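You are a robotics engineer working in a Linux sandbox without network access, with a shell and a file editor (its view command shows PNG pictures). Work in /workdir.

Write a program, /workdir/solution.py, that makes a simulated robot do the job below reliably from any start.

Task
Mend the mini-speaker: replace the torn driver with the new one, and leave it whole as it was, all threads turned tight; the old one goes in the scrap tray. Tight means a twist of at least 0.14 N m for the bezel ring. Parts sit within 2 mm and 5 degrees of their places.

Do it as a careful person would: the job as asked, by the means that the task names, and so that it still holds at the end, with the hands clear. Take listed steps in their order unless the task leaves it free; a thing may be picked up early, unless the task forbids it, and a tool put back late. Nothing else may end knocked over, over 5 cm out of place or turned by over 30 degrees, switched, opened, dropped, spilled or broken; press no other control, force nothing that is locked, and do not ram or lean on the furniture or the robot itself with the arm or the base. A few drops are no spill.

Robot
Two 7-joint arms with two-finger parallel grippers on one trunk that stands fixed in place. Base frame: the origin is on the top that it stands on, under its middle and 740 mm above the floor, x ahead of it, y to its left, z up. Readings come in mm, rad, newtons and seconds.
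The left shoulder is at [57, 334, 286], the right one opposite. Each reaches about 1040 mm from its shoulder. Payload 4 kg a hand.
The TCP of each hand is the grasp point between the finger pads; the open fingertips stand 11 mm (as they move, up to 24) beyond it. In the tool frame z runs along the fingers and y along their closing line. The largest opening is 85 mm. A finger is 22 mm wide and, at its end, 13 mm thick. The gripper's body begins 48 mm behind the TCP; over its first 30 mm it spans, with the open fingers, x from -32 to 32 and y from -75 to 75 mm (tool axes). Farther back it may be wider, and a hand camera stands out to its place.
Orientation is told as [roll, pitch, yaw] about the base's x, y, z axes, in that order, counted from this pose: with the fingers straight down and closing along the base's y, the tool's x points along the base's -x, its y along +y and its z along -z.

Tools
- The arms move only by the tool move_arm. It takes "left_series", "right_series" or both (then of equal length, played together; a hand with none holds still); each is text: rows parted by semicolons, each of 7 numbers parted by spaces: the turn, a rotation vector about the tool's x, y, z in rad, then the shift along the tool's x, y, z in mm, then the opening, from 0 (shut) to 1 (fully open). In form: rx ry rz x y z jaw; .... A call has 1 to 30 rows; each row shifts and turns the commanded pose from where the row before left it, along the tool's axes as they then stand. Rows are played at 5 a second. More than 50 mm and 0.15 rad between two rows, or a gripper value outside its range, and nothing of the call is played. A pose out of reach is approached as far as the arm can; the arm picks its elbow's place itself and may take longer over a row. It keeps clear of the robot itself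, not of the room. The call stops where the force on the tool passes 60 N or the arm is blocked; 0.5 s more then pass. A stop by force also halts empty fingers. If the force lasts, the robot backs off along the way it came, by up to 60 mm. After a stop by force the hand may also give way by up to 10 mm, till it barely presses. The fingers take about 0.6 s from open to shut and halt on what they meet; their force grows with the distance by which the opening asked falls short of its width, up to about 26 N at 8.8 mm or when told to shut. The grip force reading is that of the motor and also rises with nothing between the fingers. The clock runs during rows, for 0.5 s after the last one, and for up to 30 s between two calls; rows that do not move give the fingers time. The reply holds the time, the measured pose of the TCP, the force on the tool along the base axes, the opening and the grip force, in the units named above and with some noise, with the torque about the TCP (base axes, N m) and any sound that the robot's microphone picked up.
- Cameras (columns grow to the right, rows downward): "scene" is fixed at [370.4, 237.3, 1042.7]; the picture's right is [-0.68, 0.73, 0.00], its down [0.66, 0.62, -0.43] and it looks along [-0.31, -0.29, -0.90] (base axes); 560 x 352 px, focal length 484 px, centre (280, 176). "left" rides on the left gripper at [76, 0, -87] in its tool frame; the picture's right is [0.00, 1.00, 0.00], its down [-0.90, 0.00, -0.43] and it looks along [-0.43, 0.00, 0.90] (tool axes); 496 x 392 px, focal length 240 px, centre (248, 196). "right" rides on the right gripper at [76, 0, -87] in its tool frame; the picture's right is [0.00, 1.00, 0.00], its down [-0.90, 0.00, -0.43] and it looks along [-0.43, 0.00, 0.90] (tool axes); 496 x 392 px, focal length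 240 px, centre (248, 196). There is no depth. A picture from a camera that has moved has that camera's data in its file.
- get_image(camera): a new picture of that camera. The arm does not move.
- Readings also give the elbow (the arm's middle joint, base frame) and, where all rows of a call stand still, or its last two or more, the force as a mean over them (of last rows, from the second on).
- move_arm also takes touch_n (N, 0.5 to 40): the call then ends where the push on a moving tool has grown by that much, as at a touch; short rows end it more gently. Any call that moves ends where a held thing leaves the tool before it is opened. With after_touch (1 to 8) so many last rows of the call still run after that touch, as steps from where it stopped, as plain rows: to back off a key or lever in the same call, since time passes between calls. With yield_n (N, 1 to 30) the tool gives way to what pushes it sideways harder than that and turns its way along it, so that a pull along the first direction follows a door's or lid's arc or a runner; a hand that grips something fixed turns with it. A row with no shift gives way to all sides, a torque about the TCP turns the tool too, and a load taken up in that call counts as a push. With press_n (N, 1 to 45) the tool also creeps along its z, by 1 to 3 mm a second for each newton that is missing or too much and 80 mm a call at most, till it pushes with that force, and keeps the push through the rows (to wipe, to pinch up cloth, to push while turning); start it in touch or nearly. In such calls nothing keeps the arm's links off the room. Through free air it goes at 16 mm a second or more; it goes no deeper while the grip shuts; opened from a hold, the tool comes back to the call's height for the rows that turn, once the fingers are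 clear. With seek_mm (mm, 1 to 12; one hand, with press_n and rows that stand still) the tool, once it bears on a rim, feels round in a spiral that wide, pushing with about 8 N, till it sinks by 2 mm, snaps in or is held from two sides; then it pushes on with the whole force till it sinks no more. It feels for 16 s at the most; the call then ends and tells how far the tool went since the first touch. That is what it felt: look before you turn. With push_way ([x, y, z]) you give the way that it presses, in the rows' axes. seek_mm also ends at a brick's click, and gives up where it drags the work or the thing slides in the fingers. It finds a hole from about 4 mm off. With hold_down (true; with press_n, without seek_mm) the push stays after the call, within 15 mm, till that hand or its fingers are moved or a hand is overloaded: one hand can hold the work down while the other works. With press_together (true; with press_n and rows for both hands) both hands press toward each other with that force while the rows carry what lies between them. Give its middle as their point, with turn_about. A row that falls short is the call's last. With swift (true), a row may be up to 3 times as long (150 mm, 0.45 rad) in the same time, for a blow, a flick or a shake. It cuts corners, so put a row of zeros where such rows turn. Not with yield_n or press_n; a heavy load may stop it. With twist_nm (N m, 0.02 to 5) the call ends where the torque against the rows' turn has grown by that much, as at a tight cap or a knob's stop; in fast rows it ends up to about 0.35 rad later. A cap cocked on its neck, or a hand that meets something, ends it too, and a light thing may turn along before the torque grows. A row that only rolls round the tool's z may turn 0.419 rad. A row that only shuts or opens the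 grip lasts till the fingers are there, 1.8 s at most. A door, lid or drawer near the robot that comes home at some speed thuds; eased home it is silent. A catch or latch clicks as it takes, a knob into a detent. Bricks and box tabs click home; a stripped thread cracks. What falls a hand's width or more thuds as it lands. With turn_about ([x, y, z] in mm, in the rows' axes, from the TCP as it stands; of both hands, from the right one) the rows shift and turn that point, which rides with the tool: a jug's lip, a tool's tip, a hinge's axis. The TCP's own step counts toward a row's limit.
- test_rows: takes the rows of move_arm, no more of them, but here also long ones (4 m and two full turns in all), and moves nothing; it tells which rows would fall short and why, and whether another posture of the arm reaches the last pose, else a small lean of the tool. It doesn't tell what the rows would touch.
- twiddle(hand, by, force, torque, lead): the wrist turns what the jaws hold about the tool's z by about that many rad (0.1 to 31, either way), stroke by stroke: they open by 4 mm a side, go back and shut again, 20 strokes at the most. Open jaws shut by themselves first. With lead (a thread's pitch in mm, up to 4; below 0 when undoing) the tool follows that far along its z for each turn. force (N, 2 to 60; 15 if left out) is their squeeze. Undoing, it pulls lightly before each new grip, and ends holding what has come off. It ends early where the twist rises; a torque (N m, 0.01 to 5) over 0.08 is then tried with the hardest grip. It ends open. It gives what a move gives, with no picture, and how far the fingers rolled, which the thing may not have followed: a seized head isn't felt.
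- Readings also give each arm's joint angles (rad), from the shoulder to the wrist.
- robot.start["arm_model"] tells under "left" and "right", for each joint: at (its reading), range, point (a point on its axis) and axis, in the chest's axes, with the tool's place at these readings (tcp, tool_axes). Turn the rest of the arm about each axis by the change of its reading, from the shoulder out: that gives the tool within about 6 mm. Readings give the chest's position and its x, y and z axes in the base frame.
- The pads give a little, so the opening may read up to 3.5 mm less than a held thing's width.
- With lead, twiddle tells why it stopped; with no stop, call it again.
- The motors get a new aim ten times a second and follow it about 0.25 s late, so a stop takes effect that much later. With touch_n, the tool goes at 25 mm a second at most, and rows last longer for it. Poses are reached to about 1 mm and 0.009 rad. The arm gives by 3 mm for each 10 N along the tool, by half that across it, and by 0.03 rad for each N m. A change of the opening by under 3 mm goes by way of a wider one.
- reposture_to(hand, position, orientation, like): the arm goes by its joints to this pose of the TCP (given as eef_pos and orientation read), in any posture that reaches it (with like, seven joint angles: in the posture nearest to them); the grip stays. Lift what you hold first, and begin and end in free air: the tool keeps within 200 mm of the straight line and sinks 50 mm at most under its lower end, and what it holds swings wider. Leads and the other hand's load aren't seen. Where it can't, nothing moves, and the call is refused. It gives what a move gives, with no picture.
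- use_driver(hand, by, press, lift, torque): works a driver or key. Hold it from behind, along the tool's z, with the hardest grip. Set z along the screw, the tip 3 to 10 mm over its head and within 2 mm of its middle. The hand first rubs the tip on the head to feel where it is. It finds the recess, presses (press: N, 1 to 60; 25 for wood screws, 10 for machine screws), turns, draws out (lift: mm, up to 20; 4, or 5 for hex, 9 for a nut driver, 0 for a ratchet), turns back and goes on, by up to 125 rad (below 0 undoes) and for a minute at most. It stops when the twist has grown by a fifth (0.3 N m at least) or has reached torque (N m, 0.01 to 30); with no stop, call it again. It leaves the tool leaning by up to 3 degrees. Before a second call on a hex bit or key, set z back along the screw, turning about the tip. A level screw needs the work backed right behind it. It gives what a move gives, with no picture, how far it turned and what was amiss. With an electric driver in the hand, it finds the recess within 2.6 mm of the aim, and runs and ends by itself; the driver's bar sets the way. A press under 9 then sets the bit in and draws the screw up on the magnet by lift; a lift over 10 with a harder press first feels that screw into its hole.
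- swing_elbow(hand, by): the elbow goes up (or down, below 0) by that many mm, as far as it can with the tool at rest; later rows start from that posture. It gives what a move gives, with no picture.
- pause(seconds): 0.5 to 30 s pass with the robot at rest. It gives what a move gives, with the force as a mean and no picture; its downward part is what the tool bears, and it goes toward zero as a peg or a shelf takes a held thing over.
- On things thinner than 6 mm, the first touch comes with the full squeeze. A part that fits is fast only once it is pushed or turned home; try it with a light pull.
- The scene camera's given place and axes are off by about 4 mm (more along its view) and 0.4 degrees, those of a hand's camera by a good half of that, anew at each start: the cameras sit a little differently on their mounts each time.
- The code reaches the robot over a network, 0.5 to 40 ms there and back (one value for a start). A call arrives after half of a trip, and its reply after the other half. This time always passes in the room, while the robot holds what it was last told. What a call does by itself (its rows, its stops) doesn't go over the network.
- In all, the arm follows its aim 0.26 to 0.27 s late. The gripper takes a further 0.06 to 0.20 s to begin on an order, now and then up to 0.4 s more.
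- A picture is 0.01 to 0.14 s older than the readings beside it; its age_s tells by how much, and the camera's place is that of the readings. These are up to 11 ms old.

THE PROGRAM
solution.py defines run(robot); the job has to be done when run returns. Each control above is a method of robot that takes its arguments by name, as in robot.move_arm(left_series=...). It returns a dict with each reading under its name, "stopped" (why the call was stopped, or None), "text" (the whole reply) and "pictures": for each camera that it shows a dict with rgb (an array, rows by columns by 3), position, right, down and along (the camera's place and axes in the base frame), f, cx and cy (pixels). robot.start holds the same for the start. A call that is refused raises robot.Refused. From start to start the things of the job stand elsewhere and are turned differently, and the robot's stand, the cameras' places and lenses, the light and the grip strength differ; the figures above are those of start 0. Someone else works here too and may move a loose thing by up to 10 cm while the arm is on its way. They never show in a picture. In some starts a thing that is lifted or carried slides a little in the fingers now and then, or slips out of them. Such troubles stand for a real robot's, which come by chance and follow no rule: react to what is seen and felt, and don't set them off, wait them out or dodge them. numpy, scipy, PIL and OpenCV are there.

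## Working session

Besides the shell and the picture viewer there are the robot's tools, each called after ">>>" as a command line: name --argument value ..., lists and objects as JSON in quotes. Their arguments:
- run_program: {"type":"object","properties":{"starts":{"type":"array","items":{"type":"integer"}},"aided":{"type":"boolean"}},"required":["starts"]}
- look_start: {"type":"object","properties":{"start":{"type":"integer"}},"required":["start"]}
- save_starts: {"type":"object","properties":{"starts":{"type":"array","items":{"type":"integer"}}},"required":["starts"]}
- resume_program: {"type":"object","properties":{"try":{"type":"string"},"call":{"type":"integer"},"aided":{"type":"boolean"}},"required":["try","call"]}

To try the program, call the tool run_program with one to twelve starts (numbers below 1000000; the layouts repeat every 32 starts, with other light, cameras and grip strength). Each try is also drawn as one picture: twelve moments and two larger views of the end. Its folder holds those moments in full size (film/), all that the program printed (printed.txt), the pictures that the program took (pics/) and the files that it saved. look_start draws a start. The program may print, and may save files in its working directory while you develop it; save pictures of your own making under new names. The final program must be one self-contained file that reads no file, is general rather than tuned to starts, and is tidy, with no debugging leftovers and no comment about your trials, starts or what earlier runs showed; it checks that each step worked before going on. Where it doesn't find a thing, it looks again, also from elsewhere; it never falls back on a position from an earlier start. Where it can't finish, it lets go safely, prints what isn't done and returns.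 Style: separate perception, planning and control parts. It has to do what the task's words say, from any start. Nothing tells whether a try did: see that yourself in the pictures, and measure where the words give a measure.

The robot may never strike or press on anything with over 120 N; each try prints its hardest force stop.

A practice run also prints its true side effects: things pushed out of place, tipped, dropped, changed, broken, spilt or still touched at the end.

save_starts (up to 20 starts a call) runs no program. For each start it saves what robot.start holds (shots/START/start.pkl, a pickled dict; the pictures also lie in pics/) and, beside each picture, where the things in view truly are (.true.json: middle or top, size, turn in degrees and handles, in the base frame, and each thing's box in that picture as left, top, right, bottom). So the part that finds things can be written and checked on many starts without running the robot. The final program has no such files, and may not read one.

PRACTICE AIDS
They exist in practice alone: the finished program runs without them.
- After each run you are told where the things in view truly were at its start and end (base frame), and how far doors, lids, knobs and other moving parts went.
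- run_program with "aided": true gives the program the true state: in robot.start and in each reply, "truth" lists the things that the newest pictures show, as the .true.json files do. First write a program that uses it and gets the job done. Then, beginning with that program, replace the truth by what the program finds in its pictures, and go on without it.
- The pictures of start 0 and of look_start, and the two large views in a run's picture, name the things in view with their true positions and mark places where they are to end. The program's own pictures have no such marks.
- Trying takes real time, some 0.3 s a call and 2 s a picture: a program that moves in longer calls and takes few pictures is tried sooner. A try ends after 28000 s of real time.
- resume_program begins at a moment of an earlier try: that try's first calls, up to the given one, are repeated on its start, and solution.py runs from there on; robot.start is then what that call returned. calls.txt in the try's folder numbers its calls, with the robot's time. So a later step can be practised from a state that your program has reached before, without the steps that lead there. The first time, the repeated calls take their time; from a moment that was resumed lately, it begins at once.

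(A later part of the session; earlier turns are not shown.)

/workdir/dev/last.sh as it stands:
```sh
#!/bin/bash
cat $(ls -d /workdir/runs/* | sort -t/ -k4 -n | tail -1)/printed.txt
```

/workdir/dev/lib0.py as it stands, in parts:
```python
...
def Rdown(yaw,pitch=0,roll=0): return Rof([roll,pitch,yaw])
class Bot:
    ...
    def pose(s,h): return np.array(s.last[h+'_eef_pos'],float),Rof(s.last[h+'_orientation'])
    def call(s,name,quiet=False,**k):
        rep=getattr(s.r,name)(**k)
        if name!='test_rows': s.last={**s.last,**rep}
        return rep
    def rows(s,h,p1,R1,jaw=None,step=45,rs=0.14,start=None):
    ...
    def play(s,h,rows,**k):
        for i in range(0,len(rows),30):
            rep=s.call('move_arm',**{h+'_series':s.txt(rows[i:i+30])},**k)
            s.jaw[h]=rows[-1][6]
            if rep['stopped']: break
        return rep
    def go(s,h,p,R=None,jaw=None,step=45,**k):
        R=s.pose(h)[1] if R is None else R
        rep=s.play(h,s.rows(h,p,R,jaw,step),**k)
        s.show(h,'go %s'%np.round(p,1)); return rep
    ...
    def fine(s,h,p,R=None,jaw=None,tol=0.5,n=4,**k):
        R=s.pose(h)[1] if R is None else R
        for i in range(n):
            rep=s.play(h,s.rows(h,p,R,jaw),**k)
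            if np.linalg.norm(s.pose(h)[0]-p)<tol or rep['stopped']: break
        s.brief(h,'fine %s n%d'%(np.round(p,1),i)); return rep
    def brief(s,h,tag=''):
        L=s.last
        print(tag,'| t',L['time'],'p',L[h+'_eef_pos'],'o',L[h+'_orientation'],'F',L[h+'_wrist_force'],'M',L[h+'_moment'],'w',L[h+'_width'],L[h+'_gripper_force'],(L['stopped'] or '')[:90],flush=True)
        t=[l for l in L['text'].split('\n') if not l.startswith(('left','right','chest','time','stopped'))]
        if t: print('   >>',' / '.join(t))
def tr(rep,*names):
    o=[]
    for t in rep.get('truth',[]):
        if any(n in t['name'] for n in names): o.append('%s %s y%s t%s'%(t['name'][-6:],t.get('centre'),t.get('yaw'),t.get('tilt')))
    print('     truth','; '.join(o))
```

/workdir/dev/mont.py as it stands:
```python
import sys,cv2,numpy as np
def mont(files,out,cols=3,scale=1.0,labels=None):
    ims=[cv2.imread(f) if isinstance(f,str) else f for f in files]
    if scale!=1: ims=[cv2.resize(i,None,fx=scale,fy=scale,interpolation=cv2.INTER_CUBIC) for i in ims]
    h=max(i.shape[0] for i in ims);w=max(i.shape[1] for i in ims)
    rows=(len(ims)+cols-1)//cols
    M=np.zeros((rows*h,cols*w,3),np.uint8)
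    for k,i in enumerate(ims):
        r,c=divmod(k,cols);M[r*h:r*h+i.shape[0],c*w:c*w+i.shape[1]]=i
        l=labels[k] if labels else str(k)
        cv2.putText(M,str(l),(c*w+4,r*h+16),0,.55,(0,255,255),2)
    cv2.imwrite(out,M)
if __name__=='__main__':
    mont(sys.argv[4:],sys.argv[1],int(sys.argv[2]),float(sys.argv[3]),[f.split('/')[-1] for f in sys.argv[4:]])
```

>>> resume_program --try "runs/010_start8" --call 114 --aided true

```text
start 8: the program ran to its end; ended at 272 s after 120 calls; force stops 0; side effects: can bezel is still touched; picture: runs/014_start8/film.png
truly, at the start (base frame, mm): mini-speaker body middle [149.0, -36.0, 27.0], turned -46.0 degrees; new driver middle [130.0, -205.0, 14.0], turned 173.0 degrees; mesh cap middle [149.0, -36.0, 68.0], turned -46.0 degrees; bezel ring middle [149.0, -36.0, 61.0], turned -46.0 degrees; torn driver middle [149.0, -36.0, 53.0], turned -46.0 degrees; can scrap top [120.0, 110.0, 4.0], turned -90.0 degrees; leaflet middle [418.0, -31.0, 133.0], turned -87.0 degrees; lid middle [550.0, -480.0, 153.0], turned -70.0 degrees; penetrating oil can middle [550.0, -480.0, 81.0], turned -70.0 degrees; glue bottle middle [550.0, 320.0, 88.0], turned -90.0 degrees
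truly, at the end (base frame, mm): mini-speaker body middle [144.0, -42.0, 27.0], turned 120.0 degrees; new driver middle [144.0, -42.0, 53.0], turned 173.0 degrees; mesh cap middle [143.0, -42.0, 68.0], turned 119.0 degrees; bezel ring middle [144.0, -42.0, 67.0], turned -18.0 degrees; torn driver middle [122.0, 111.0, 18.0], turned 120.0 degrees; can scrap top [120.0, 110.0, 4.0], turned -90.0 degrees; scrap tray middle [120.0, 110.0, 14.0], turned -90.0 degrees; leaflet middle [418.0, -31.0, 133.0], turned -87.0 degrees; lid middle [550.0, -480.0, 153.0], turned -70.0 degrees; penetrating oil can middle [550.0, -480.0, 81.0], turned -70.0 degrees; cross screwdriver middle [250.0, 369.0, 101.0], turned -90.0 degrees
.0, -113.0, 15.0] y-18.0 t0; driver [122.0, 111.0, 18.0] y120.0 t0; driver [250.0, 369.0, 101.0] y-90.0 t1
go [ 230. -110.  125.] | t 255.6 p [231.2, -108.4, 121.8] o [0.002, 0.007, 0.002] F [-1.5, 0.6, 0.1] M [-0.01, -0.01, 0.02] w 68.5 g 0.0 q [0.51, 1.091, -1.403, 1.663, 1.093, 1.379, 1.058] stop None
     truth r body [145.0, -41.0, 27.0] y120.0 t0; driver [145.0, -41.0, 53.0] y173.0 t0; sh cap [146.0, -41.0, 68.0] y119.0 t0; l ring [232.0, -113.0, 15.0] y-18.0 t0; driver [122.0, 111.0, 18.0] y120.0 t0
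go [ 232. -113.  125.] | t 256.9 p [229.9, -114.3, 126.3] o [0.003, -0.005, 0.0] F [0.1, 0.8, 0.2] M [-0.03, 0.05, -0.01] w 76.1 g 0.2 q [0.527, 1.091, -1.41, 1.644, 1.1, 1.4, 1.051] stop None
fine [ 232. -113.   27.] n2 | t 259.5 p [232.1, -112.8, 27.3] o [0.002, -0.005, 0.002] F [0.6, 0.0, 0.3] M [-0.06, 0.01, -0.03] w 76.1 0.1 
shut | t 261.2 p [232.1, -112.6, 27.6] o [0.0, -0.005, 0.002] F [0.1, -0.4, -0.6] M [0.0, -0.03, 0.02] w 58.6 30.7 
lift | t 263.1 p [232.4, -111.3, 39.1] o [0.0, -0.007, 0.002] F [0.1, 0.3, 0.1] M [-0.01, -0.01, 0.0] w 58.6 30.8 
go [ 232. -113.  125.] | t 264.1 p [231.8, -111.5, 122.4] o [-0.001, 0.004, 0.0] F [0.1, 0.0, -0.1] M [0.01, 0.0, 0.01] w 58.6 g 30.2 q [0.513, 1.091, -1.401, 1.656, 1.094, 1.377, 1.059] stop None
     truth r body [145.0, -41.0, 27.0] y120.0 t0; driver [145.0, -41.0, 53.0] y173.0 t0; sh cap [146.0, -41.0, 68.0] y119.0 t0; l ring [231.0, -111.0, 110.0] y-18.0 t1; driver [122.0, 111.0, 18.0] y120.0 t0
go [145. -41. 125.] | t 265.4 p [145.0, -40.0, 126.4] o [0.0, 0.004, 0.0] F [0.0, 0.0, -1.2] M [0.0, 0.01, 0.01] w 58.6 g 30.2 q [0.522, 0.99, -1.47, 1.967, 1.051, 1.274, 0.763] stop None
     truth r body [145.0, -41.0, 27.0] y120.0 t0; driver [145.0, -41.0, 53.0] y173.0 t0; sh cap [146.0, -41.0, 68.0] y119.0 t0; l ring [145.0, -40.0, 114.0] y-18.0 t1; driver [122.0, 111.0, 18.0] y120.0 t0; driver [250.0, 369.0, 101.0] y-90.0 t1
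fine [145. -41. 105.] n2 | t 267.7 p [144.8, -40.7, 105.1] o [-0.003, -0.002, 0.0] F [-0.6, -0.4, -0.4] M [0.0, 0.0, -0.01] w 58.6 31.2 
touch | t 272.0 p [144.1, -41.7, 80.0] o [-0.003, 0.0, 0.0] F [-0.1, 0.1, 0.0] M [0.02, -0.01, 0.01] w 58.6 31.1 stopped in row 19 (left hand): the force on the tool changed by as much as was asked; the 
     truth r body [144.0, -42.0, 27.0] y120.0 t0; driver [144.0, -42.0, 53.0] y173.0 t0; sh cap [143.0, -42.0, 68.0] y119.0 t0; l ring [144.0, -42.0, 67.0] y-18.0 t0; driver [122.0, 111.0, 18.0] y120.0 t0; driver [250.0, 369.0, 101.0] y-90.0 t1
```

```bash
cd /workdir; dev/last.sh | grep -v ^go | head -n -8 | cut -c1-200; python3 dev/mont.py dev/m1.png 5 0.75 $(ls runs/014_start8/pics/*left.png | tail -n +2 | tail -20)
```

```text
     truth r body [146.0, -40.0, 27.0] y120.0 t0; driver [130.0, -205.0, 14.0] y173.0 t0; sh cap [147.0, -39.0, 68.0] y120.0 t0; l ring [146.0, -40.0, 64.0] y-18.0 t0; driver [146.0, -40.0, 53.0] y120
fine [146. -40.  76.] n3 | t 161.5 p [145.0, -40.6, 75.8] o [-0.007, 0.004, -0.002] F [-0.8, 0.4, 0.7] M [-0.01, -0.02, 0.0] w 76.9 0.0 
shut | t 163.2 p [144.9, -40.8, 75.9] o [-0.007, 0.004, -0.002] F [0.7, 0.6, -0.1] M [0.04, -0.01, 0.02] w 58.7 30.3 
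lift | t 165.1 p [145.3, -42.4, 87.1] o [-0.007, 0.004, -0.002] F [0.5, 0.6, -0.1] M [0.0, 0.02, -0.01] w 58.7 31.1 
     truth r body [145.0, -41.0, 27.0] y120.0 t0; driver [130.0, -205.0, 14.0] y173.0 t0; sh cap [146.0, -41.0, 68.0] y120.0 t0; l ring [146.0, -41.0, 114.0] y-18.0 t1; driver [146.0, -41.0, 52.0] y12
fine [ 230. -110.   36.] n3 | t 171.8 p [229.7, -110.6, 35.7] o [0.0, 0.002, 0.0] F [-0.1, 0.7, -0.9] M [-0.03, 0.03, 0.02] w 58.7 30.4 
touch | t 174.2 p [231.5, -111.1, 26.8] o [0.0, 0.002, 0.002] F [-0.4, -0.2, 0.4] M [-0.02, 0.03, 0.01] w 58.7 30.7 stopped in row 10 (left hand): the force on the tool changed by as much as was asked
     truth r body [145.0, -41.0, 27.0] y120.0 t0; driver [130.0, -205.0, 14.0] y173.0 t0; sh cap [146.0, -41.0, 68.0] y120.0 t0; l ring [232.0, -110.0, 15.0] y-17.0 t0; driver [146.0, -41.0, 52.0] y12
     truth r body [145.0, -41.0, 27.0] y120.0 t0; driver [130.0, -205.0, 14.0] y173.0 t0; sh cap [146.0, -41.0, 68.0] y120.0 t0; l ring [232.0, -110.0, 15.0] y-17.0 t0; driver [146.0, -41.0, 52.0] y12
fine [145. -41.  87.] n3 | t 181.4 p [144.8, -40.9, 86.1] o [0.002, -0.007, 0.004] F [0.5, 0.5, 0.2] M [0.03, -0.04, 0.02] w 77.3 0.1 
shut | t 183.0 p [144.7, -40.7, 86.0] o [0.002, -0.007, 0.004] F [0.1, 0.4, 0.5] M [0.04, -0.01, 0.01] w 47.3 31.1 
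lift | t 185.0 p [144.8, -41.7, 98.7] o [0.002, -0.007, 0.004] F [-0.1, 0.2, 0.2] M [0.01, 0.01, 0.04] w 47.3 30.4 
     truth r body [145.0, -41.0, 27.0] y120.0 t0; driver [130.0, -205.0, 14.0] y173.0 t0; sh cap [147.0, -40.0, 97.0] y119.0 t1; l ring [232.0, -110.0, 15.0] y-17.0 t0; driver [146.0, -41.0, 53.0] y12
fine [230. -30.  32.] n3 | t 189.8 p [229.4, -29.3, 32.0] o [0.0, -0.002, -0.002] F [-0.7, -0.3, 0.1] M [-0.01, 0.01, -0.01] w 47.3 30.5 
touch | t 192.0 p [230.6, -29.4, 23.0] o [0.0, -0.002, -0.002] F [0.3, -0.5, 1.0] M [0.02, 0.02, 0.0] w 47.3 30.6 stopped in row 8 (left hand): the force on the tool changed by as much as was asked; t
     truth r body [145.0, -41.0, 27.0] y120.0 t0; driver [130.0, -205.0, 14.0] y173.0 t0; sh cap [232.0, -30.0, 5.0] y119.0 t0; l ring [232.0, -110.0, 15.0] y-17.0 t0; driver [146.0, -41.0, 53.0] y120
     truth r body [145.0, -41.0, 27.0] y120.0 t0; driver [130.0, -205.0, 14.0] y173.0 t0; sh cap [232.0, -30.0, 5.0] y119.0 t0; l ring [232.0, -110.0, 15.0] y-17.0 t0; driver [146.0, -41.0, 53.0] y120
fine [145. -41.  77.] n3 | t 201.0 p [145.6, -41.3, 77.6] o [-0.002, 0.005, -0.001] F [-0.7, 0.4, -0.8] M [0.04, 0.0, -0.03] w 76.4 0.0 
shut | t 202.7 p [144.4, -41.2, 77.5] o [0.002, 0.005, -0.002] F [-1.2, -0.3, -0.7] M [-0.04, 0.0, -0.01] w 46.9 30.3 
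lift | t 204.6 p [145.8, -40.5, 89.5] o [0.002, 0.005, -0.002] F [-0.2, 0.4, -0.4] M [-0.03, 0.0, 0.02] w 46.9 30.5 
     truth r body [145.0, -41.0, 27.0] y120.0 t0; driver [130.0, -205.0, 14.0] y173.0 t0; sh cap [232.0, -30.0, 5.0] y119.0 t0; l ring [232.0, -110.0, 15.0] y-17.0 t0; driver [145.0, -42.0, 90.0] y120
fine [120. 110.  50.] n3 | t 209.9 p [120.5, 111.5, 50.8] o [0.002, 0.0, 0.0] F [0.7, -0.2, -0.4] M [0.0, -0.01, 0.0] w 46.9 31.3 
touch | t 211.7 p [121.2, 111.5, 42.8] o [0.002, 0.002, 0.0] F [-0.4, -0.1, 0.2] M [-0.01, -0.01, -0.02] w 46.9 30.9 stopped in row 6 (left hand): the force on the tool changed by as much as was asked
     truth r body [145.0, -41.0, 27.0] y120.0 t0; driver [130.0, -205.0, 14.0] y173.0 t0; sh cap [232.0, -30.0, 5.0] y119.0 t0; l ring [232.0, -110.0, 15.0] y-17.0 t0; driver [122.0, 111.0, 18.0] y120
     truth r body [145.0, -41.0, 27.0] y120.0 t0; driver [130.0, -205.0, 14.0] y173.0 t0; sh cap [232.0, -30.0, 5.0] y119.0 t0; l ring [232.0, -110.0, 15.0] y-17.0 t0; driver [122.0, 111.0, 18.0] y120
     truth r body [145.0, -41.0, 27.0] y120.0 t0; driver [130.0, -205.0, 14.0] y173.0 t0; sh cap [232.0, -30.0, 5.0] y119.0 t0; l ring [232.0, -110.0, 15.0] y-17.0 t0; driver [122.0, 111.0, 18.0] y120
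fine [ 130. -205.   38.] n3 | t 221.0 p [129.9, -204.1, 37.7] o [0.005, -0.004, -0.003] F [0.6, 0.6, -1.1] M [0.02, 0.0, -0.01] w 76.5 0.0 
shut | t 222.7 p [130.3, -204.4, 38.5] o [0.002, -0.003, -0.004] F [0.4, 0.5, 3.6] M [-0.02, 0.02, 0.0] w 46.4 30.8 
lift | t 224.6 p [130.5, -204.9, 50.1] o [0.002, -0.003, -0.004] F [0.7, -0.4, -0.1] M [-0.02, 0.01, -0.02] w 46.4 30.3 
     truth r body [145.0, -41.0, 27.0] y120.0 t0; driver [127.0, -205.0, 92.0] y173.0 t0; sh cap [232.0, -30.0, 5.0] y119.0 t0; l ring [232.0, -110.0, 15.0] y-17.0 t0; driver [122.0, 111.0, 18.0] y120
     truth r body [145.0, -41.0, 27.0] y120.0 t0; driver [145.0, -42.0, 88.0] y173.0 t0; sh cap [232.0, -30.0, 5.0] y119.0 t0; l ring [232.0, -110.0, 15.0] y-17.0 t0; driver [122.0, 111.0, 18.0] y120.
fine [145. -41.  97.] n3 | t 230.8 p [145.4, -41.2, 96.3] o [-0.003, 0.0, -0.002] F [0.8, 1.0, -0.5] M [0.0, -0.04, -0.01] w 46.4 30.5 
touch | t 234.3 p [145.2, -42.0, 77.7] o [-0.002, -0.002, -0.002] F [-0.2, 0.4, 0.6] M [0.01, 0.01, 0.05] w 46.4 30.4 stopped in row 15 (left hand): the force on the tool changed by as much as was ask
     truth r body [145.0, -41.0, 27.0] y120.0 t0; driver [145.0, -42.0, 53.0] y173.0 t0; sh cap [232.0, -30.0, 5.0] y119.0 t0; l ring [232.0, -110.0, 15.0] y-17.0 t0; driver [122.0, 111.0, 18.0] y120.
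     truth r body [145.0, -41.0, 27.0] y120.0 t0; driver [145.0, -42.0, 53.0] y173.0 t0; sh cap [232.0, -30.0, 5.0] y119.0 t0; l ring [232.0, -110.0, 15.0] y-17.0 t0; driver [122.0, 111.0, 18.0] y120.
fine [232. -30.  24.] n0 | t 240.4 p [231.8, -29.8, 24.0] o [-0.003, -0.004, 0.004] F [0.0, -0.4, 0.3] M [0.0, 0.0, -0.03] w 76.4 0.1 
shut | t 242.8 p [231.9, -29.9, 24.1] o [-0.003, -0.004, 0.004] F [-0.6, -0.3, -0.2] M [0.03, -0.02, -0.01] w 47.1 30.3 
lift | t 244.8 p [230.8, -30.1, 34.5] o [-0.003, -0.004, 0.004] F [0.3, 0.4, -0.8] M [0.03, 0.01, 0.01] w 47.1 31.3 
     truth r body [145.0, -41.0, 27.0] y120.0 t0; driver [145.0, -42.0, 53.0] y173.0 t0; sh cap [232.0, -30.0, 97.0] y119.0 t0; l ring [232.0, -113.0, 15.0] y-18.0 t0; driver [122.0, 111.0, 18.0] y120
     truth r body [145.0, -41.0, 27.0] y120.0 t0; driver [145.0, -42.0, 53.0] y173.0 t0; sh cap [146.0, -42.0, 97.0] y119.0 t0; l ring [232.0, -113.0, 15.0] y-18.0 t0; driver [122.0, 111.0, 18.0] y120
fine [145. -41.  95.] n3 | t 250.4 p [145.6, -41.5, 94.7] o [0.005, -0.003, 0.002] F [0.0, -0.3, -0.3] M [-0.02, -0.02, -0.02] w 47.1 31.1 
touch | t 252.6 p [146.3, -41.6, 87.3] o [0.0, -0.003, 0.002] F [-0.1, 0.6, 0.2] M [0.0, 0.01, -0.02] w 47.1 30.6 stopped in row 9 (left hand): the force on the tool changed by as much as was asked; t
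     truth r body [145.0, -41.0, 27.0] y120.0 t0; driver [145.0, -41.0, 53.0] y173.0 t0; sh cap [146.0, -41.0, 68.0] y119.0 t0; l ring [232.0, -113.0, 15.0] y-18.0 t0; driver [122.0, 111.0, 18.0] y120
     truth r body [145.0, -41.0, 27.0] y120.0 t0; driver [145.0, -41.0, 53.0] y173.0 t0; sh cap [146.0, -41.0, 68.0] y119.0 t0; l ring [232.0, -113.0, 15.0] y-18.0 t0; driver [122.0, 111.0, 18.0] y120
```

View /workdir/dev/m1.png

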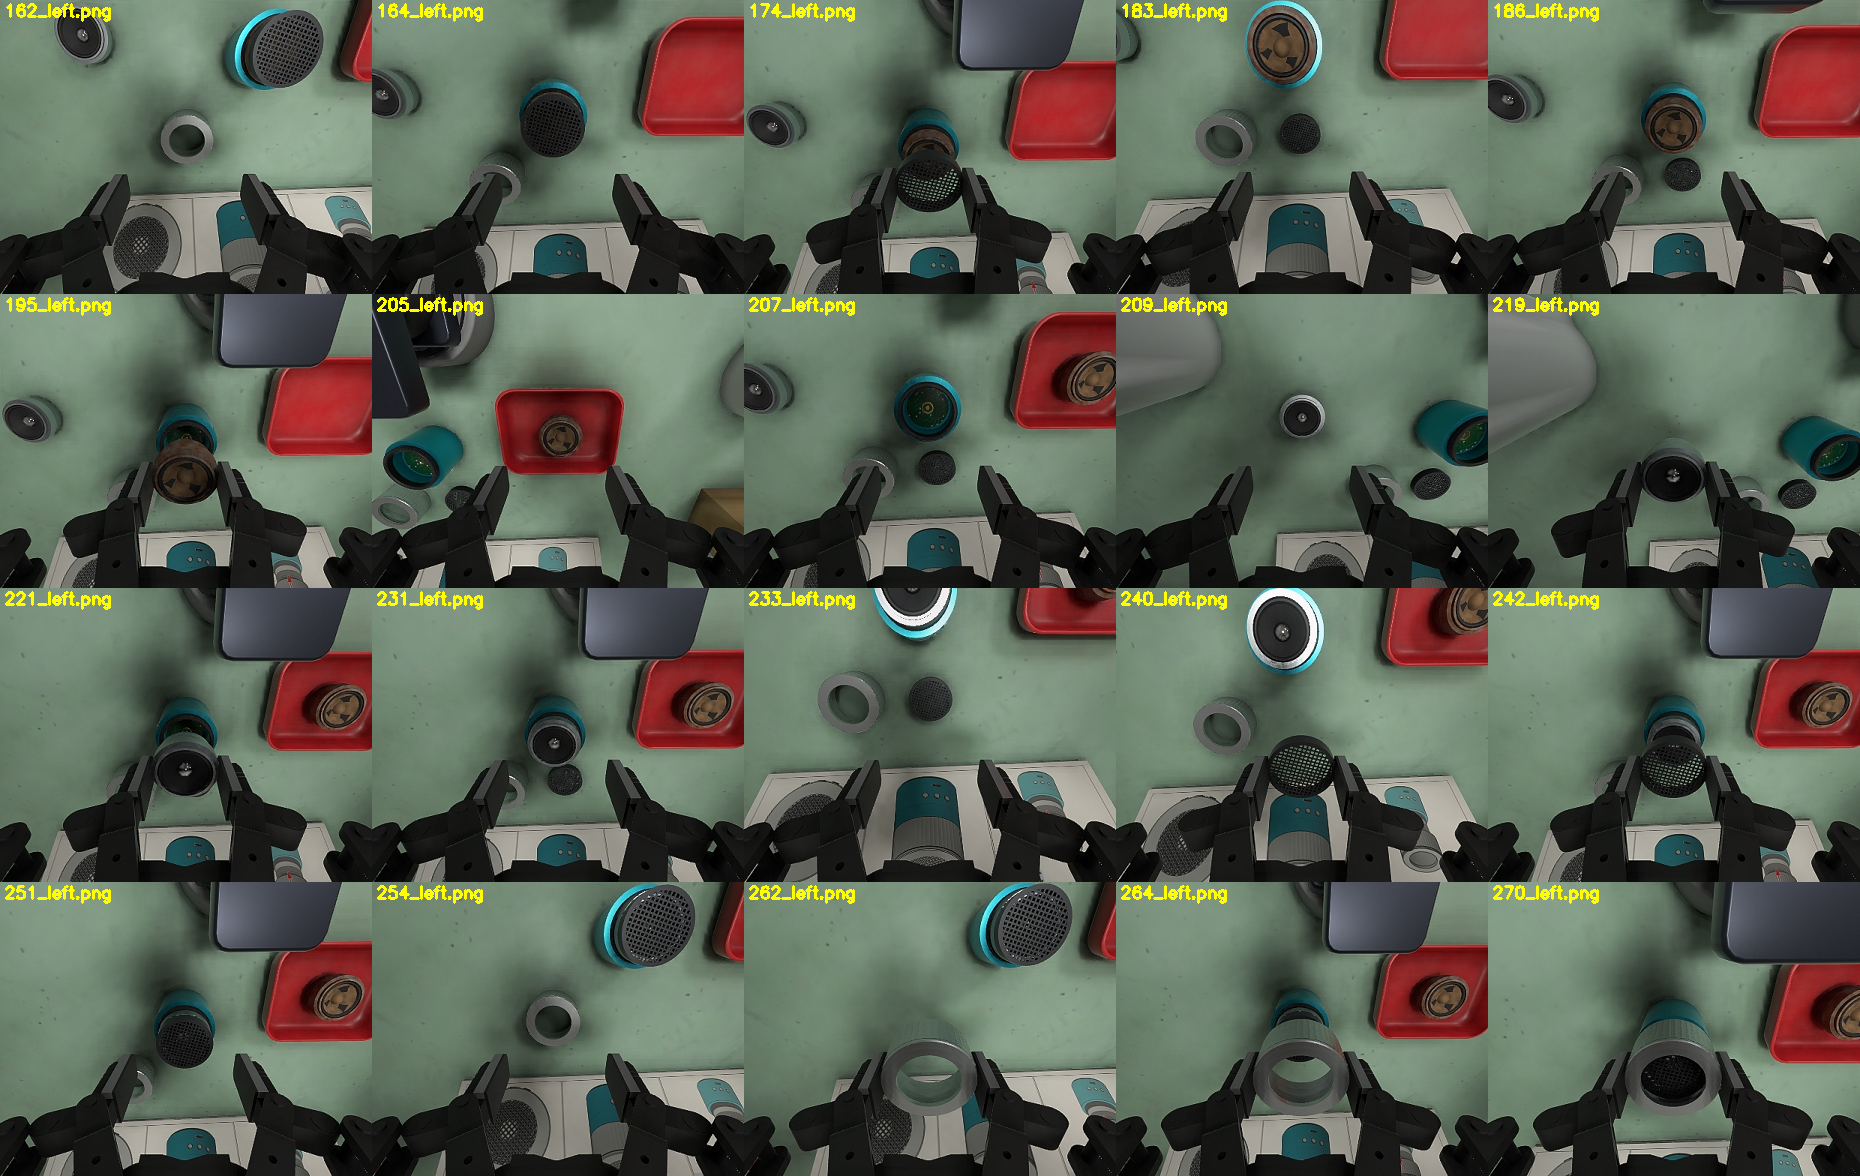

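```bash
cd /workdir; tail -3 runs/014_start8/calls.txt; cat > dev/t10.py <<'E'
def run(robot):
    b=Bot(robot); h='left'
    def look(*n):
        r=b.call('get_image',camera=h); tr(r,'body','ring','cap','new driver'); return {t['name']:np.array(t['centre'])*[1,1,0] for t in r['truth'] if 'centre' in t}
    b.jaw[h]=0
    b.play(h,[[0,0,0,0,0,1,0]]*3+[[0]*7]*3); b.brief(h,'press'); look()
    for i in range(4):
        b.play(h,[[0,0,-0.2,0,0,0,0]]*2); b.brief(h,'back')
    look()
    for s in range(7):
        for i in range(4):
            r=b.play(h,[[0,0,0.15,0,0,0.036,0]]*4,twist_nm=0.12); b.brief(h,'fwd')
            if r['stopped']: break
        look()
        if r['stopped']: print(r['stopped']); break
        b.play(h,[[0,0,0,0,0,-2,0]]); z=b.pose(h)[0][2]
        b.play(h,[[0,0,0,0,0,0,0.9]]); C=look()['mini-speaker body']
        b.play(h,[[0,0,-0.4,0,0,0,0.9]]*6)
        b.fine(h,C+[0,0,z]); b.play(h,[[0]*7]); b.play(h,[[0,0,0,0,0,1,0]]*4+[[0]*7]*3); b.brief(h,'press')
E
cat dev/lib0.py dev/t10.py > solution.py
```

```text
232 267.7 s move_arm
233 272.0 s move_arm
234 272.1 s get_image
```

>>> resume_program --try "runs/014_start8" --call 234 --aided true

```text
start 8: the program ran to its end; ended at 385 s after 109 calls; force stops 0; side effects: can driver is still touched; picture: runs/015_start8/film.png
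truly, at the start (base frame, mm): mini-speaker body middle [149.0, -36.0, 27.0], turned -46.0 degrees; new driver middle [130.0, -205.0, 14.0], turned 173.0 degrees; mesh cap middle [149.0, -36.0, 68.0], turned -46.0 degrees; bezel ring middle [149.0, -36.0, 61.0], turned -46.0 degrees; torn driver middle [149.0, -36.0, 53.0], turned -46.0 degrees; can scrap top [120.0, 110.0, 4.0], turned -90.0 degrees; leaflet middle [418.0, -31.0, 133.0], turned -87.0 degrees; lid middle [550.0, -480.0, 153.0], turned -70.0 degrees; penetrating oil can middle [550.0, -480.0, 81.0], turned -70.0 degrees; glue bottle middle [550.0, 320.0, 88.0], turned -90.0 degrees
truly, at the end (base frame, mm): mini-speaker body middle [139.0, -39.0, 27.0], turned 110.0 degrees; new driver middle [139.0, -39.0, 52.0], turned 152.0 degrees; mesh cap middle [103.0, -74.0, 27.0], turned -58.0 degrees; bezel ring middle [104.0, -74.0, 29.0], turned 139.0 degrees; torn driver middle [122.0, 112.0, 18.0], turned 120.0 degrees; can scrap top [120.0, 110.0, 4.0], turned -90.0 degrees; scrap tray middle [120.0, 110.0, 14.0], turned -90.0 degrees; leaflet middle [418.0, -31.0, 133.0], turned -87.0 degrees; lid middle [550.0, -480.0, 153.0], turned -70.0 degrees; penetrating oil can middle [550.0, -480.0, 81.0], turned -70.0 degrees; cross screwdriver middle [250.0, 369.0, 101.0], turned -90.0 degrees
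9.0, 27.0] y118.0 t0; driver [134.0, -39.0, 53.0] y168.0 t0; sh cap [103.0, -74.0, 27.0] y-58.0 t113; l ring [104.0, -74.0, 29.0] y139.0 t90
fine [134.  -39.   93.6] n0 | t 348.8 p [133.8, -39.0, 93.3] o [-0.003, 0.005, 1.608] F [0.0, 0.4, 0.5] M [0.0, 0.01, -0.02] w 76.6 0.1 
press | t 352.1 p [133.7, -39.4, 89.7] o [-0.005, 0.004, 1.609] F [0.9, 1.4, 5.8] M [0.06, 0.03, -0.03] w 0.0 21.0 
fwd | t 353.4 p [133.4, -38.9, 89.9] o [-0.002, 0.005, 1.005] F [-0.6, 0.7, 3.0] M [0.02, -0.02, -0.01] w 0.0 20.8 
fwd | t 354.8 p [133.5, -39.5, 89.8] o [-0.009, 0.0, 0.407] F [0.4, -0.7, 2.7] M [-0.03, 0.02, 0.04] w 0.0 20.7 
fwd | t 356.1 p [134.1, -39.4, 89.8] o [-0.004, -0.005, -0.197] F [0.3, -0.3, 2.8] M [-0.01, 0.03, -0.02] w 0.0 20.6 
fwd | t 357.5 p [133.4, -39.8, 90.0] o [-0.003, -0.007, -0.798] F [-1.5, -0.4, 2.3] M [0.03, 0.11, 0.01] w 0.0 23.0 
     truth r body [135.0, -39.0, 27.0] y116.0 t0; driver [135.0, -38.0, 53.0] y161.0 t0; sh cap [103.0, -74.0, 27.0] y-58.0 t113; l ring [104.0, -74.0, 29.0] y139.0 t90
     truth r body [135.0, -39.0, 27.0] y116.0 t0; driver [135.0, -38.0, 53.0] y161.0 t0; sh cap [103.0, -74.0, 27.0] y-58.0 t113; l ring [104.0, -74.0, 29.0] y139.0 t90
fine [135.  -39.   90.4] n3 | t 365.0 p [135.5, -38.6, 90.2] o [-0.003, 0.007, 1.616] F [-0.1, 0.0, -0.2] M [0.0, -0.01, 0.0] w 76.1 0.1 
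press | t 368.3 p [135.7, -40.1, 89.5] o [-0.002, 0.006, 1.616] F [-0.6, 1.3, 8.7] M [0.07, 0.01, 0.0] w 0.2 20.8 
fwd | t 370.0 p [134.7, -39.9, 89.7] o [-0.007, 0.004, 1.014] F [-1.7, -0.7, 7.4] M [0.02, -0.01, 0.04] w 0.2 21.2 
fwd | t 371.3 p [134.9, -40.0, 89.7] o [-0.011, 0.002, 0.417] F [-1.9, 1.7, 9.2] M [0.03, 0.02, -0.02] w 0.2 20.7 
fwd | t 372.7 p [134.4, -41.1, 89.7] o [-0.012, -0.002, -0.183] F [0.0, -1.9, 7.1] M [-0.02, 0.05, 0.03] w 0.2 21.4 
fwd | t 374.0 p [134.2, -40.4, 89.7] o [-0.009, -0.005, -0.78] F [-0.7, -1.3, 5.7] M [0.0, 0.06, 0.0] w 0.2 20.8 
     truth r body [139.0, -39.0, 27.0] y110.0 t0; driver [139.0, -39.0, 53.0] y152.0 t0; sh cap [103.0, -74.0, 27.0] y-58.0 t113; l ring [104.0, -74.0, 29.0] y139.0 t90
     truth r body [139.0, -39.0, 27.0] y110.0 t0; driver [139.0, -39.0, 53.0] y152.0 t0; sh cap [103.0, -74.0, 27.0] y-58.0 t113; l ring [104.0, -74.0, 29.0] y139.0 t90
fine [139.  -39.   89.7] n3 | t 381.8 p [138.6, -38.4, 89.9] o [0.0, 0.002, 1.626] F [-0.9, 0.3, 0.0] M [0.0, -0.01, -0.04] w 76.8 0.0 
press | t 385.0 p [138.8, -38.5, 89.7] o [0.002, 0.002, 1.626] F [-1.5, 2.0, 10.3] M [0.08, 0.02, 0.0] w 0.0 20.6
```

```bash
cd /workdir; dev/last.sh | head -n -18 | cut -c1-170
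```

```text
press | t 269.7 p [145.0, -42.3, 98.7] o [0.002, -0.002, -0.005] F [1.6, 0.8, 3.8] M [0.02, -0.12, 0.01] w 58.8 30.9 
     truth r body [143.0, -42.0, 27.0] y120.0 t0; driver [143.0, -42.0, 53.0] y173.0 t0; sh cap [149.0, -42.0, 68.0] y117.0 t13; l ring [145.0, -42.0, 85.0] y-18.0 t0
back | t 270.7 p [144.4, -42.4, 97.4] o [0.004, 0.004, 0.394] F [0.7, 0.1, -0.2] M [0.02, 0.01, 0.03] w 58.8 30.4 
back | t 271.7 p [144.4, -42.1, 98.4] o [-0.004, 0.005, 0.796] F [0.1, 0.2, -0.5] M [0.03, -0.02, -0.01] w 58.8 31.1 
back | t 272.6 p [144.5, -42.0, 96.7] o [0.002, 0.002, 1.201] F [-0.1, 0.4, -0.3] M [-0.02, -0.01, 0.01] w 58.8 31.1 
back | t 273.6 p [144.3, -40.7, 96.9] o [0.002, 0.0, 1.595] F [0.4, -0.1, -1.3] M [-0.02, 0.0, -0.01] w 58.8 30.3 
     truth r body [140.0, -43.0, 27.0] y121.0 t0; driver [139.0, -43.0, 52.0] y175.0 t0; sh cap [146.0, -41.0, 68.0] y146.0 t12; l ring [144.0, -41.0, 83.0] y73.0 t0
fwd | t 274.9 p [144.8, -41.2, 97.0] o [0.0, 0.002, 1.0] F [-0.1, 0.3, 0.2] M [0.01, 0.01, 0.0] w 58.8 30.4 
fwd | t 276.3 p [144.8, -41.2, 96.1] o [-0.002, 0.003, 0.4] F [-0.5, -0.3, -0.5] M [0.02, 0.03, 0.01] w 58.8 31.9 
fwd | t 277.6 p [144.7, -41.3, 96.7] o [-0.004, 0.0, -0.199] F [-0.6, 0.9, 0.0] M [-0.02, -0.02, -0.02] w 58.8 30.6 
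fwd | t 278.9 p [143.2, -41.6, 97.8] o [-0.003, 0.004, -0.799] F [-0.2, 0.1, -0.9] M [0.01, 0.01, 0.03] w 58.8 30.8 
     truth r body [139.0, -42.0, 27.0] y121.0 t0; driver [138.0, -43.0, 52.0] y174.0 t0; sh cap [146.0, -41.0, 68.0] y124.0 t13; l ring [143.0, -41.0, 84.0] y-64.0 t1
     truth r body [139.0, -42.0, 27.0] y121.0 t0; driver [138.0, -43.0, 53.0] y174.0 t0; sh cap [147.0, -39.0, 68.0] y118.0 t17; l ring [147.0, -39.0, 70.0] y-62.0 t22
fine [139.  -42.   99.6] n3 | t 285.7 p [138.3, -42.5, 99.6] o [-0.002, 0.0, 1.608] F [-0.3, -0.1, 0.9] M [0.0, 0.0, -0.03] w 77.3 0.0 
press | t 289.0 p [138.3, -42.4, 99.8] o [-0.002, 0.005, 1.604] F [-0.5, 3.9, 11.8] M [0.06, 0.02, 0.01] w 11.7 31.0 
fwd | t 290.3 p [139.8, -45.6, 99.9] o [-0.01, 0.005, 1.011] F [2.0, -1.3, 10.2] M [-0.04, 0.01, 0.06] w 11.7 31.1 
fwd | t 291.7 p [140.2, -45.4, 99.9] o [-0.01, 0.002, 0.405] F [1.5, -1.2, 7.7] M [-0.12, -0.01, 0.06] w 11.7 30.7 
fwd | t 293.1 p [140.0, -45.8, 100.0] o [-0.009, -0.005, -0.188] F [2.2, -1.4, 10.9] M [-0.07, 0.04, 0.07] w 11.7 30.5 
fwd | t 294.4 p [139.8, -46.3, 100.3] o [-0.005, -0.008, -0.79] F [0.7, -2.7, 9.1] M [-0.14, 0.04, 0.1] w 11.7 30.4 
     truth r body [134.0, -40.0, 27.0] y118.0 t0; driver [134.0, -40.0, 52.0] y168.0 t0; sh cap [124.0, -66.0, 67.0] y-6.0 t11; l ring [123.0, -63.0, 82.0] y158.0 t3
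     truth r body [134.0, -39.0, 27.0] y118.0 t0; driver [134.0, -39.0, 53.0] y168.0 t0; sh cap [103.0, -74.0, 27.0] y-58.0 t113; l ring [104.0, -74.0, 29.0] y139.0 t90
fine [134.  -39.  100.5] n3 | t 302.2 p [133.9, -39.6, 101.3] o [-0.004, 0.001, 1.602] F [0.3, 0.8, 0.2] M [0.01, -0.03, 0.04] w 77.2 0.1 
press | t 305.5 p [133.9, -39.6, 98.4] o [-0.004, 0.001, 1.602] F [0.4, 0.8, 0.0] M [-0.01, 0.01, -0.01] w 0.0 23.3 
fwd | t 306.8 p [133.5, -39.5, 97.2] o [-0.004, 0.0, 1.002] F [0.7, -0.1, -0.1] M [-0.03, -0.02, 0.01] w 0.0 22.7 
fwd | t 308.1 p [134.8, -39.0, 97.3] o [-0.005, 0.0, 0.403] F [0.1, 0.0, -0.5] M [-0.01, -0.01, -0.01] w 0.0 22.7 
fwd | t 309.5 p [133.9, -38.9, 97.4] o [-0.007, -0.002, -0.199] F [-0.7, 0.1, 0.2] M [0.02, 0.0, 0.02] w 0.0 23.0 
fwd | t 310.8 p [134.5, -39.7, 97.0] o [-0.002, -0.007, -0.798] F [-0.1, 0.4, -0.8] M [-0.03, 0.02, 0.01] w 0.0 22.8 
     truth r body [134.0, -39.0, 27.0] y118.0 t0; driver [134.0, -39.0, 53.0] y168.0 t0; sh cap [103.0, -74.0, 27.0] y-58.0 t113; l ring [104.0, -74.0, 29.0] y139.0 t90
     truth r body [134.0, -39.0, 27.0] y118.0 t0; driver [134.0, -39.0, 53.0] y168.0 t0; sh cap [103.0, -74.0, 27.0] y-58.0 t113; l ring [104.0, -74.0, 29.0] y139.0 t90
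fine [134.  -39.   99.1] n3 | t 318.3 p [133.0, -38.6, 98.8] o [0.0, 0.0, 1.599] F [0.3, -0.2, -0.3] M [0.01, -0.01, 0.01] w 76.4 0.0 
press | t 322.0 p [133.6, -38.8, 95.3] o [0.0, 0.0, 1.599] F [0.5, -0.3, 0.0] M [0.0, 0.0, -0.01] w 0.0 22.8 
fwd | t 323.3 p [133.3, -38.7, 95.5] o [-0.003, 0.004, 1.002] F [-0.6, 0.2, 0.4] M [-0.03, 0.01, -0.01] w 0.0 22.4 
fwd | t 324.7 p [133.0, -38.5, 94.0] o [-0.003, 0.003, 0.403] F [0.0, 0.0, 0.0] M [-0.01, 0.0, 0.0] w 0.0 23.6 
fwd | t 326.0 p [133.1, -39.5, 94.5] o [-0.006, -0.002, -0.202] F [0.0, 1.1, 1.3] M [0.01, -0.03, -0.02] w 0.0 22.8 
fwd | t 327.4 p [133.0, -39.2, 94.8] o [-0.004, -0.005, -0.796] F [-0.9, 0.1, -0.5] M [-0.03, 0.0, 0.0] w 0.0 22.6 
     truth r body [134.0, -39.0, 27.0] y118.0 t0; driver [134.0, -39.0, 53.0] y168.0 t0; sh cap [103.0, -74.0, 27.0] y-58.0 t113; l ring [104.0, -74.0, 29.0] y139.0 t90
     truth r body [134.0, -39.0, 27.0] y118.0 t0; driver [134.0, -39.0, 53.0] y168.0 t0; sh cap [103.0, -74.0, 27.0] y-58.0 t113; l ring [104.0, -74.0, 29.0] y139.0 t90
fine [134.  -39.   96.5] n3 | t 334.9 p [133.3, -38.9, 96.0] o [-0.004, 0.002, 1.602] F [0.4, 1.1, -0.6] M [0.01, 0.0, 0.0] w 76.6 0.0 
press | t 338.2 p [133.3, -39.4, 91.9] o [-0.004, 0.002, 1.602] F [0.3, -0.5, -0.6] M [0.01, -0.01, 0.0] w 0.0 22.5 
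fwd | t 339.5 p [133.8, -39.8, 92.1] o [-0.005, 0.002, 1.0] F [0.1, -0.3, -0.8] M [-0.02, 0.03, 0.03] w 0.0 21.8 
fwd | t 340.8 p [132.8, -39.5, 91.1] o [-0.007, 0.0, 0.405] F [0.3, 0.6, 0.4] M [-0.03, 0.05, 0.0] w 0.0 22.0 
fwd | t 342.2 p [132.7, -39.4, 92.4] o [-0.009, -0.002, -0.197] F [1.0, -0.3, 0.5] M [-0.04, 0.0, 0.02] w 0.0 22.2 
fwd | t 343.5 p [133.3, -38.7, 91.7] o [0.0, -0.009, -0.799] F [0.8, 0.5, 0.7] M [-0.01, 0.02, 0.01] w 0.0 22.3 
     truth r body [134.0, -39.0, 27.0] y118.0 t0; driver [134.0, -39.0, 53.0] y168.0 t0; sh cap [103.0, -74.0, 27.0] y-58.0 t113; l ring [104.0, -74.0, 29.0] y139.0 t90
     truth r body [134.0, -39.0, 27.0] y118.0 t0; driver [134.0, -39.0, 53.0] y168.0 t0; sh cap [103.0, -74.0, 27.0] y-58.0 t113; l ring [104.0, -74.0, 29.0] y139.0 t90
```

```bash
cd /workdir; cat > dev/t11.py <<'E'
def run(robot):
    b=Bot(robot); h='left'
    b.go(h,[300,13,361]); b.go(h,[200,-110,130],Rdown(0)); b.play(h,[[0,0,0,0,0,0,1]]*3)
    S=[0,0,0,0,0,0,1]
    def trial(tag,d,n,still=0,N=14,**k):
        E=[];A=[];t0=b.last['time']
        for i in range(N):
            sg=1 if (i//2)%2==0 else -1
            p,R=b.pose(h); b.play(h,[[0,0,0,0,0,sg*d/n,1]]*n+[S]*still,**k); q,Q=b.pose(h)
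            E.append(q-p-R[:,2]*sg*d); A.append(Rot.from_matrix(Q@R.T).as_rotvec())
        print(tag,'sd',np.round(np.sqrt(np.mean(np.square(E),0)),2),np.round(np.sqrt(np.mean(np.square(A),0)),4),'dt',round((b.last['time']-t0)/N,2),flush=True)
    trial('0',0,1); trial('0.1',0.1,1); trial('0.3',0.3,1); trial('1',1,1); trial('3',3,1); trial('3s',3,1,3); trial('10',10,1); trial('10s',10,1,3); trial('10/5',10,5); trial('10/20',10,20); trial('3 touch',3,1,touch_n=3);trial('20',20,1,2); trial('1/10',1,10); trial('3 swift',3,1,swift=True)
E
cat dev/lib0.py dev/t11.py > solution.py
```

```text
(no output)
```

>>> run_program --starts '[8]' --aided true

```text
start 8: the program ran to its end; ended at 263 s after 199 calls; force stops 1, the hardest at 66 N; side effects: none; picture: runs/016_start8/film.png
truly, at the start (base frame, mm): mini-speaker body middle [149.0, -36.0, 27.0], turned -46.0 degrees; new driver middle [130.0, -205.0, 14.0], turned 173.0 degrees; mesh cap middle [149.0, -36.0, 68.0], turned -46.0 degrees; bezel ring middle [149.0, -36.0, 61.0], turned -46.0 degrees; torn driver middle [149.0, -36.0, 53.0], turned -46.0 degrees; can scrap top [120.0, 110.0, 4.0], turned -90.0 degrees; leaflet middle [418.0, -31.0, 133.0], turned -87.0 degrees; lid middle [550.0, -480.0, 153.0], turned -70.0 degrees; penetrating oil can middle [550.0, -480.0, 81.0], turned -70.0 degrees; glue bottle middle [550.0, 320.0, 88.0], turned -90.0 degrees
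truly, at the end (base frame, mm): mini-speaker body middle [149.0, -36.0, 27.0], turned -46.0 degrees; new driver middle [130.0, -205.0, 14.0], turned 173.0 degrees; mesh cap middle [149.0, -36.0, 68.0], turned -46.0 degrees; bezel ring middle [149.0, -36.0, 61.0], turned -46.0 degrees; torn driver middle [149.0, -36.0, 53.0], turned -46.0 degrees; can scrap top [120.0, 110.0, 4.0], turned -90.0 degrees; scrap tray middle [120.0, 110.0, 14.0], turned -90.0 degrees; leaflet middle [418.0, -31.0, 133.0], turned -87.0 degrees; lid middle [550.0, -480.0, 153.0], turned -70.0 degrees; penetrating oil can middle [550.0, -480.0, 81.0], turned -70.0 degrees
go [300  13 361] | t 1.5 p [300.6, 11.7, 361.3] o [0.0, -0.002, 0.0] F [-0.4, 0.0, 0.9] M [-0.02, 0.0, -0.01] w 85.2 g 0.1 q [0.798, 0.211, -0.159, 1.447, 0.035, 1.484, 2.187] stop None
go [ 200 -110  130] | t 4.2 p [199.3, -110.2, 130.0] o [0.0, 0.0, 0.0] F [0.3, -0.3, 0.3] M [-0.01, -0.01, 0.0] w 85.2 g 0.1 q [1.143, 0.565, -0.176, 1.716, 0.122, 0.871, 1.77] stop None
0 sd [0.33 0.03 0.22] [0. 0. 0.] dt 0.79
0.1 sd [0.36 0.51 0.64] [0. 0. 0.] dt 0.74
0.3 sd [0.46 0.12 0.51] [0. 0. 0.] dt 0.74
1 sd [0.62 0.35 0.7 ] [0.0008 0.     0.    ] dt 0.74
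3 sd [0.5  0.56 0.5 ] [0. 0. 0.] dt 0.74
3s sd [0.38 0.57 0.56] [0. 0. 0.] dt 1.34
10 sd [0.67 0.62 0.65] [0.0018 0.     0.    ] dt 0.74
10s sd [0.65 0.47 0.71] [0.0005 0.     0.    ] dt 1.34
10/5 sd [0.82 0.89 0.85] [0.0011 0.     0.    ] dt 1.54
10/20 sd [0.87 0.55 0.65] [0. 0. 0.] dt 4.54
3 touch sd [0.39 0.77 0.6 ] [0. 0. 0.] dt 0.74
20 sd [ 0.66  0.9  14.03] [0.0012 0.0012 0.    ] dt 1.14
1/10 sd [0.04 0.11 0.97] [0.0005 0.     0.    ] dt 2.54
3 swift sd [0.47 0.44 1.47] [0.001  0.0008 0.    ] dt 0.74
```

```bash
cd /workdir; cat > dev/t12.py <<'E'
def run(robot):
    b=Bot(robot); h='left'; Y=1.0
    def look(show=True):
        r=b.call('get_image',camera=h)
        if show: tr(r,'body','ring','cap')
        return {t['name']:np.array(t['centre'])*[1,1,0] for t in r['truth'] if 'centre' in t}
    R=Rdown(Y); Z=lambda z:np.array([0,0,z])
    def fine(p,R,jaw=None,tol=0.45):
        for i in range(8):
            b.play(h,b.rows(h,p,R,jaw))
            if np.linalg.norm((b.pose(h)[0]-p)*[1,1,0.5])<tol: break
    def pick(C,z,zup,jaw=0.9):
        b.play(h,b.rows(h,C+Z(zup),R,jaw)); fine(C+Z(z),R)
        b.play(h,[[0,0,0,0,0,0,0]]); b.brief(h,'shut')
        b.play(h,[[0,0,0,0,0,-3,0]]*4); b.play(h,b.rows(h,C+Z(zup),R))
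    def sink(C,z,zmin):
        fine(C+Z(z),R)
        while b.pose(h)[0][2]>zmin:
            r=b.play(h,b.rows(h,C+Z(b.pose(h)[0][2]-3),R),touch_n=3)
            if r['stopped']: break
        b.brief(h,'touch')
    def put(C,z,zup,jaw=0.8,f=4):
        b.play(h,b.rows(h,C+Z(zup),R)); sink(C,z,15)
        b.play(h,[[0,0,0,0,0,0,jaw]]); b.play(h,b.rows(h,C+Z(zup),R))
    b.go(h,[300,13,361]); C=np.array([149,-36,0.]); j=49/85
    b.go(h,C+Z(120),Rdown(0),jaw=j); fine(C+Z(100),Rdown(0))
    b.play(h,[[0,0,0,0,0,1,j]]*10,touch_n=3)
    b.play(h,[[0,0,0,0,0,2,j]]*7)
    for s in range(6):
        b.play(h,[[0,0,-0.14,0,0,0,j]]*(5 if s==0 else 0)+[[0,0,0,0,0,-2,j]]*(4 if s==0 else 0)+[[0,0,-0.2,0,0,-0.048,j]]*14); b.brief(h,'turn')
        b.play(h,[[0,0,0,0,0,-4,j]]*3+[[0,0,0.4,0,0,0,j]]*(9 if s==0 else 7)); C=look()['mini-speaker body']
        fine(C+Z(103),Rdown(0)); b.play(h,[[0,0,0,0,0,1,j]]*10,touch_n=3); b.brief(h,'touch')
        if s<5: b.play(h,[[0,0,0,0,0,2,j]]*3)
    b.play(h,[[0,0,0,0,0,-5,j]]*3)
    pick(C,76,125); look()
    A=np.array([230,-130,0.]); B=np.array([240,-30,0.])
    put(A,32,125,0.9)
    C=look()['mini-speaker body']
    pick(C,87,115); put(B,28,115); C=look()['mini-speaker body']
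    pick(B,24,115); put(C,93,115); N=look()['bezel ring']; C=look()['mini-speaker body']
    pick(N,27,125); b.play(h,b.rows(h,C+Z(125),R)); 
    sink(C,102,70); look()
    b.play(h,[[0,0,0,0,0,1,0]]*3+[[0]*7]*3); b.brief(h,'press'); look()
    for i in range(4):
        b.play(h,[[0,0,-0.2,0,0,0,0]]*2); b.brief(h,'back')
    look()
    for s in range(7):
        for i in range(3):
            r=b.play(h,[[0,0,0.2,0,0,0.048,0]]*4,twist_nm=0.12); b.brief(h,'fwd')
            if r['stopped']: break
        look()
        if r['stopped']: print(r['stopped']); break
        b.play(h,[[0,0,0,0,0,-2,0]]); z=b.pose(h)[0][2]
        b.play(h,[[0,0,0,0,0,0,0.9]]); C=look(False)['mini-speaker body']
        b.play(h,[[0,0,-0.4,0,0,0,0.9]]*6)
        fine(C+[0,0,z],b.pose(h)[1]); b.play(h,[[0]*7]); b.play(h,[[0,0,0,0,0,1,0]]*4+[[0]*7]*3); b.brief(h,'press')
E
cat dev/lib0.py dev/t12.py > solution.py
```

```text
(no output)
```

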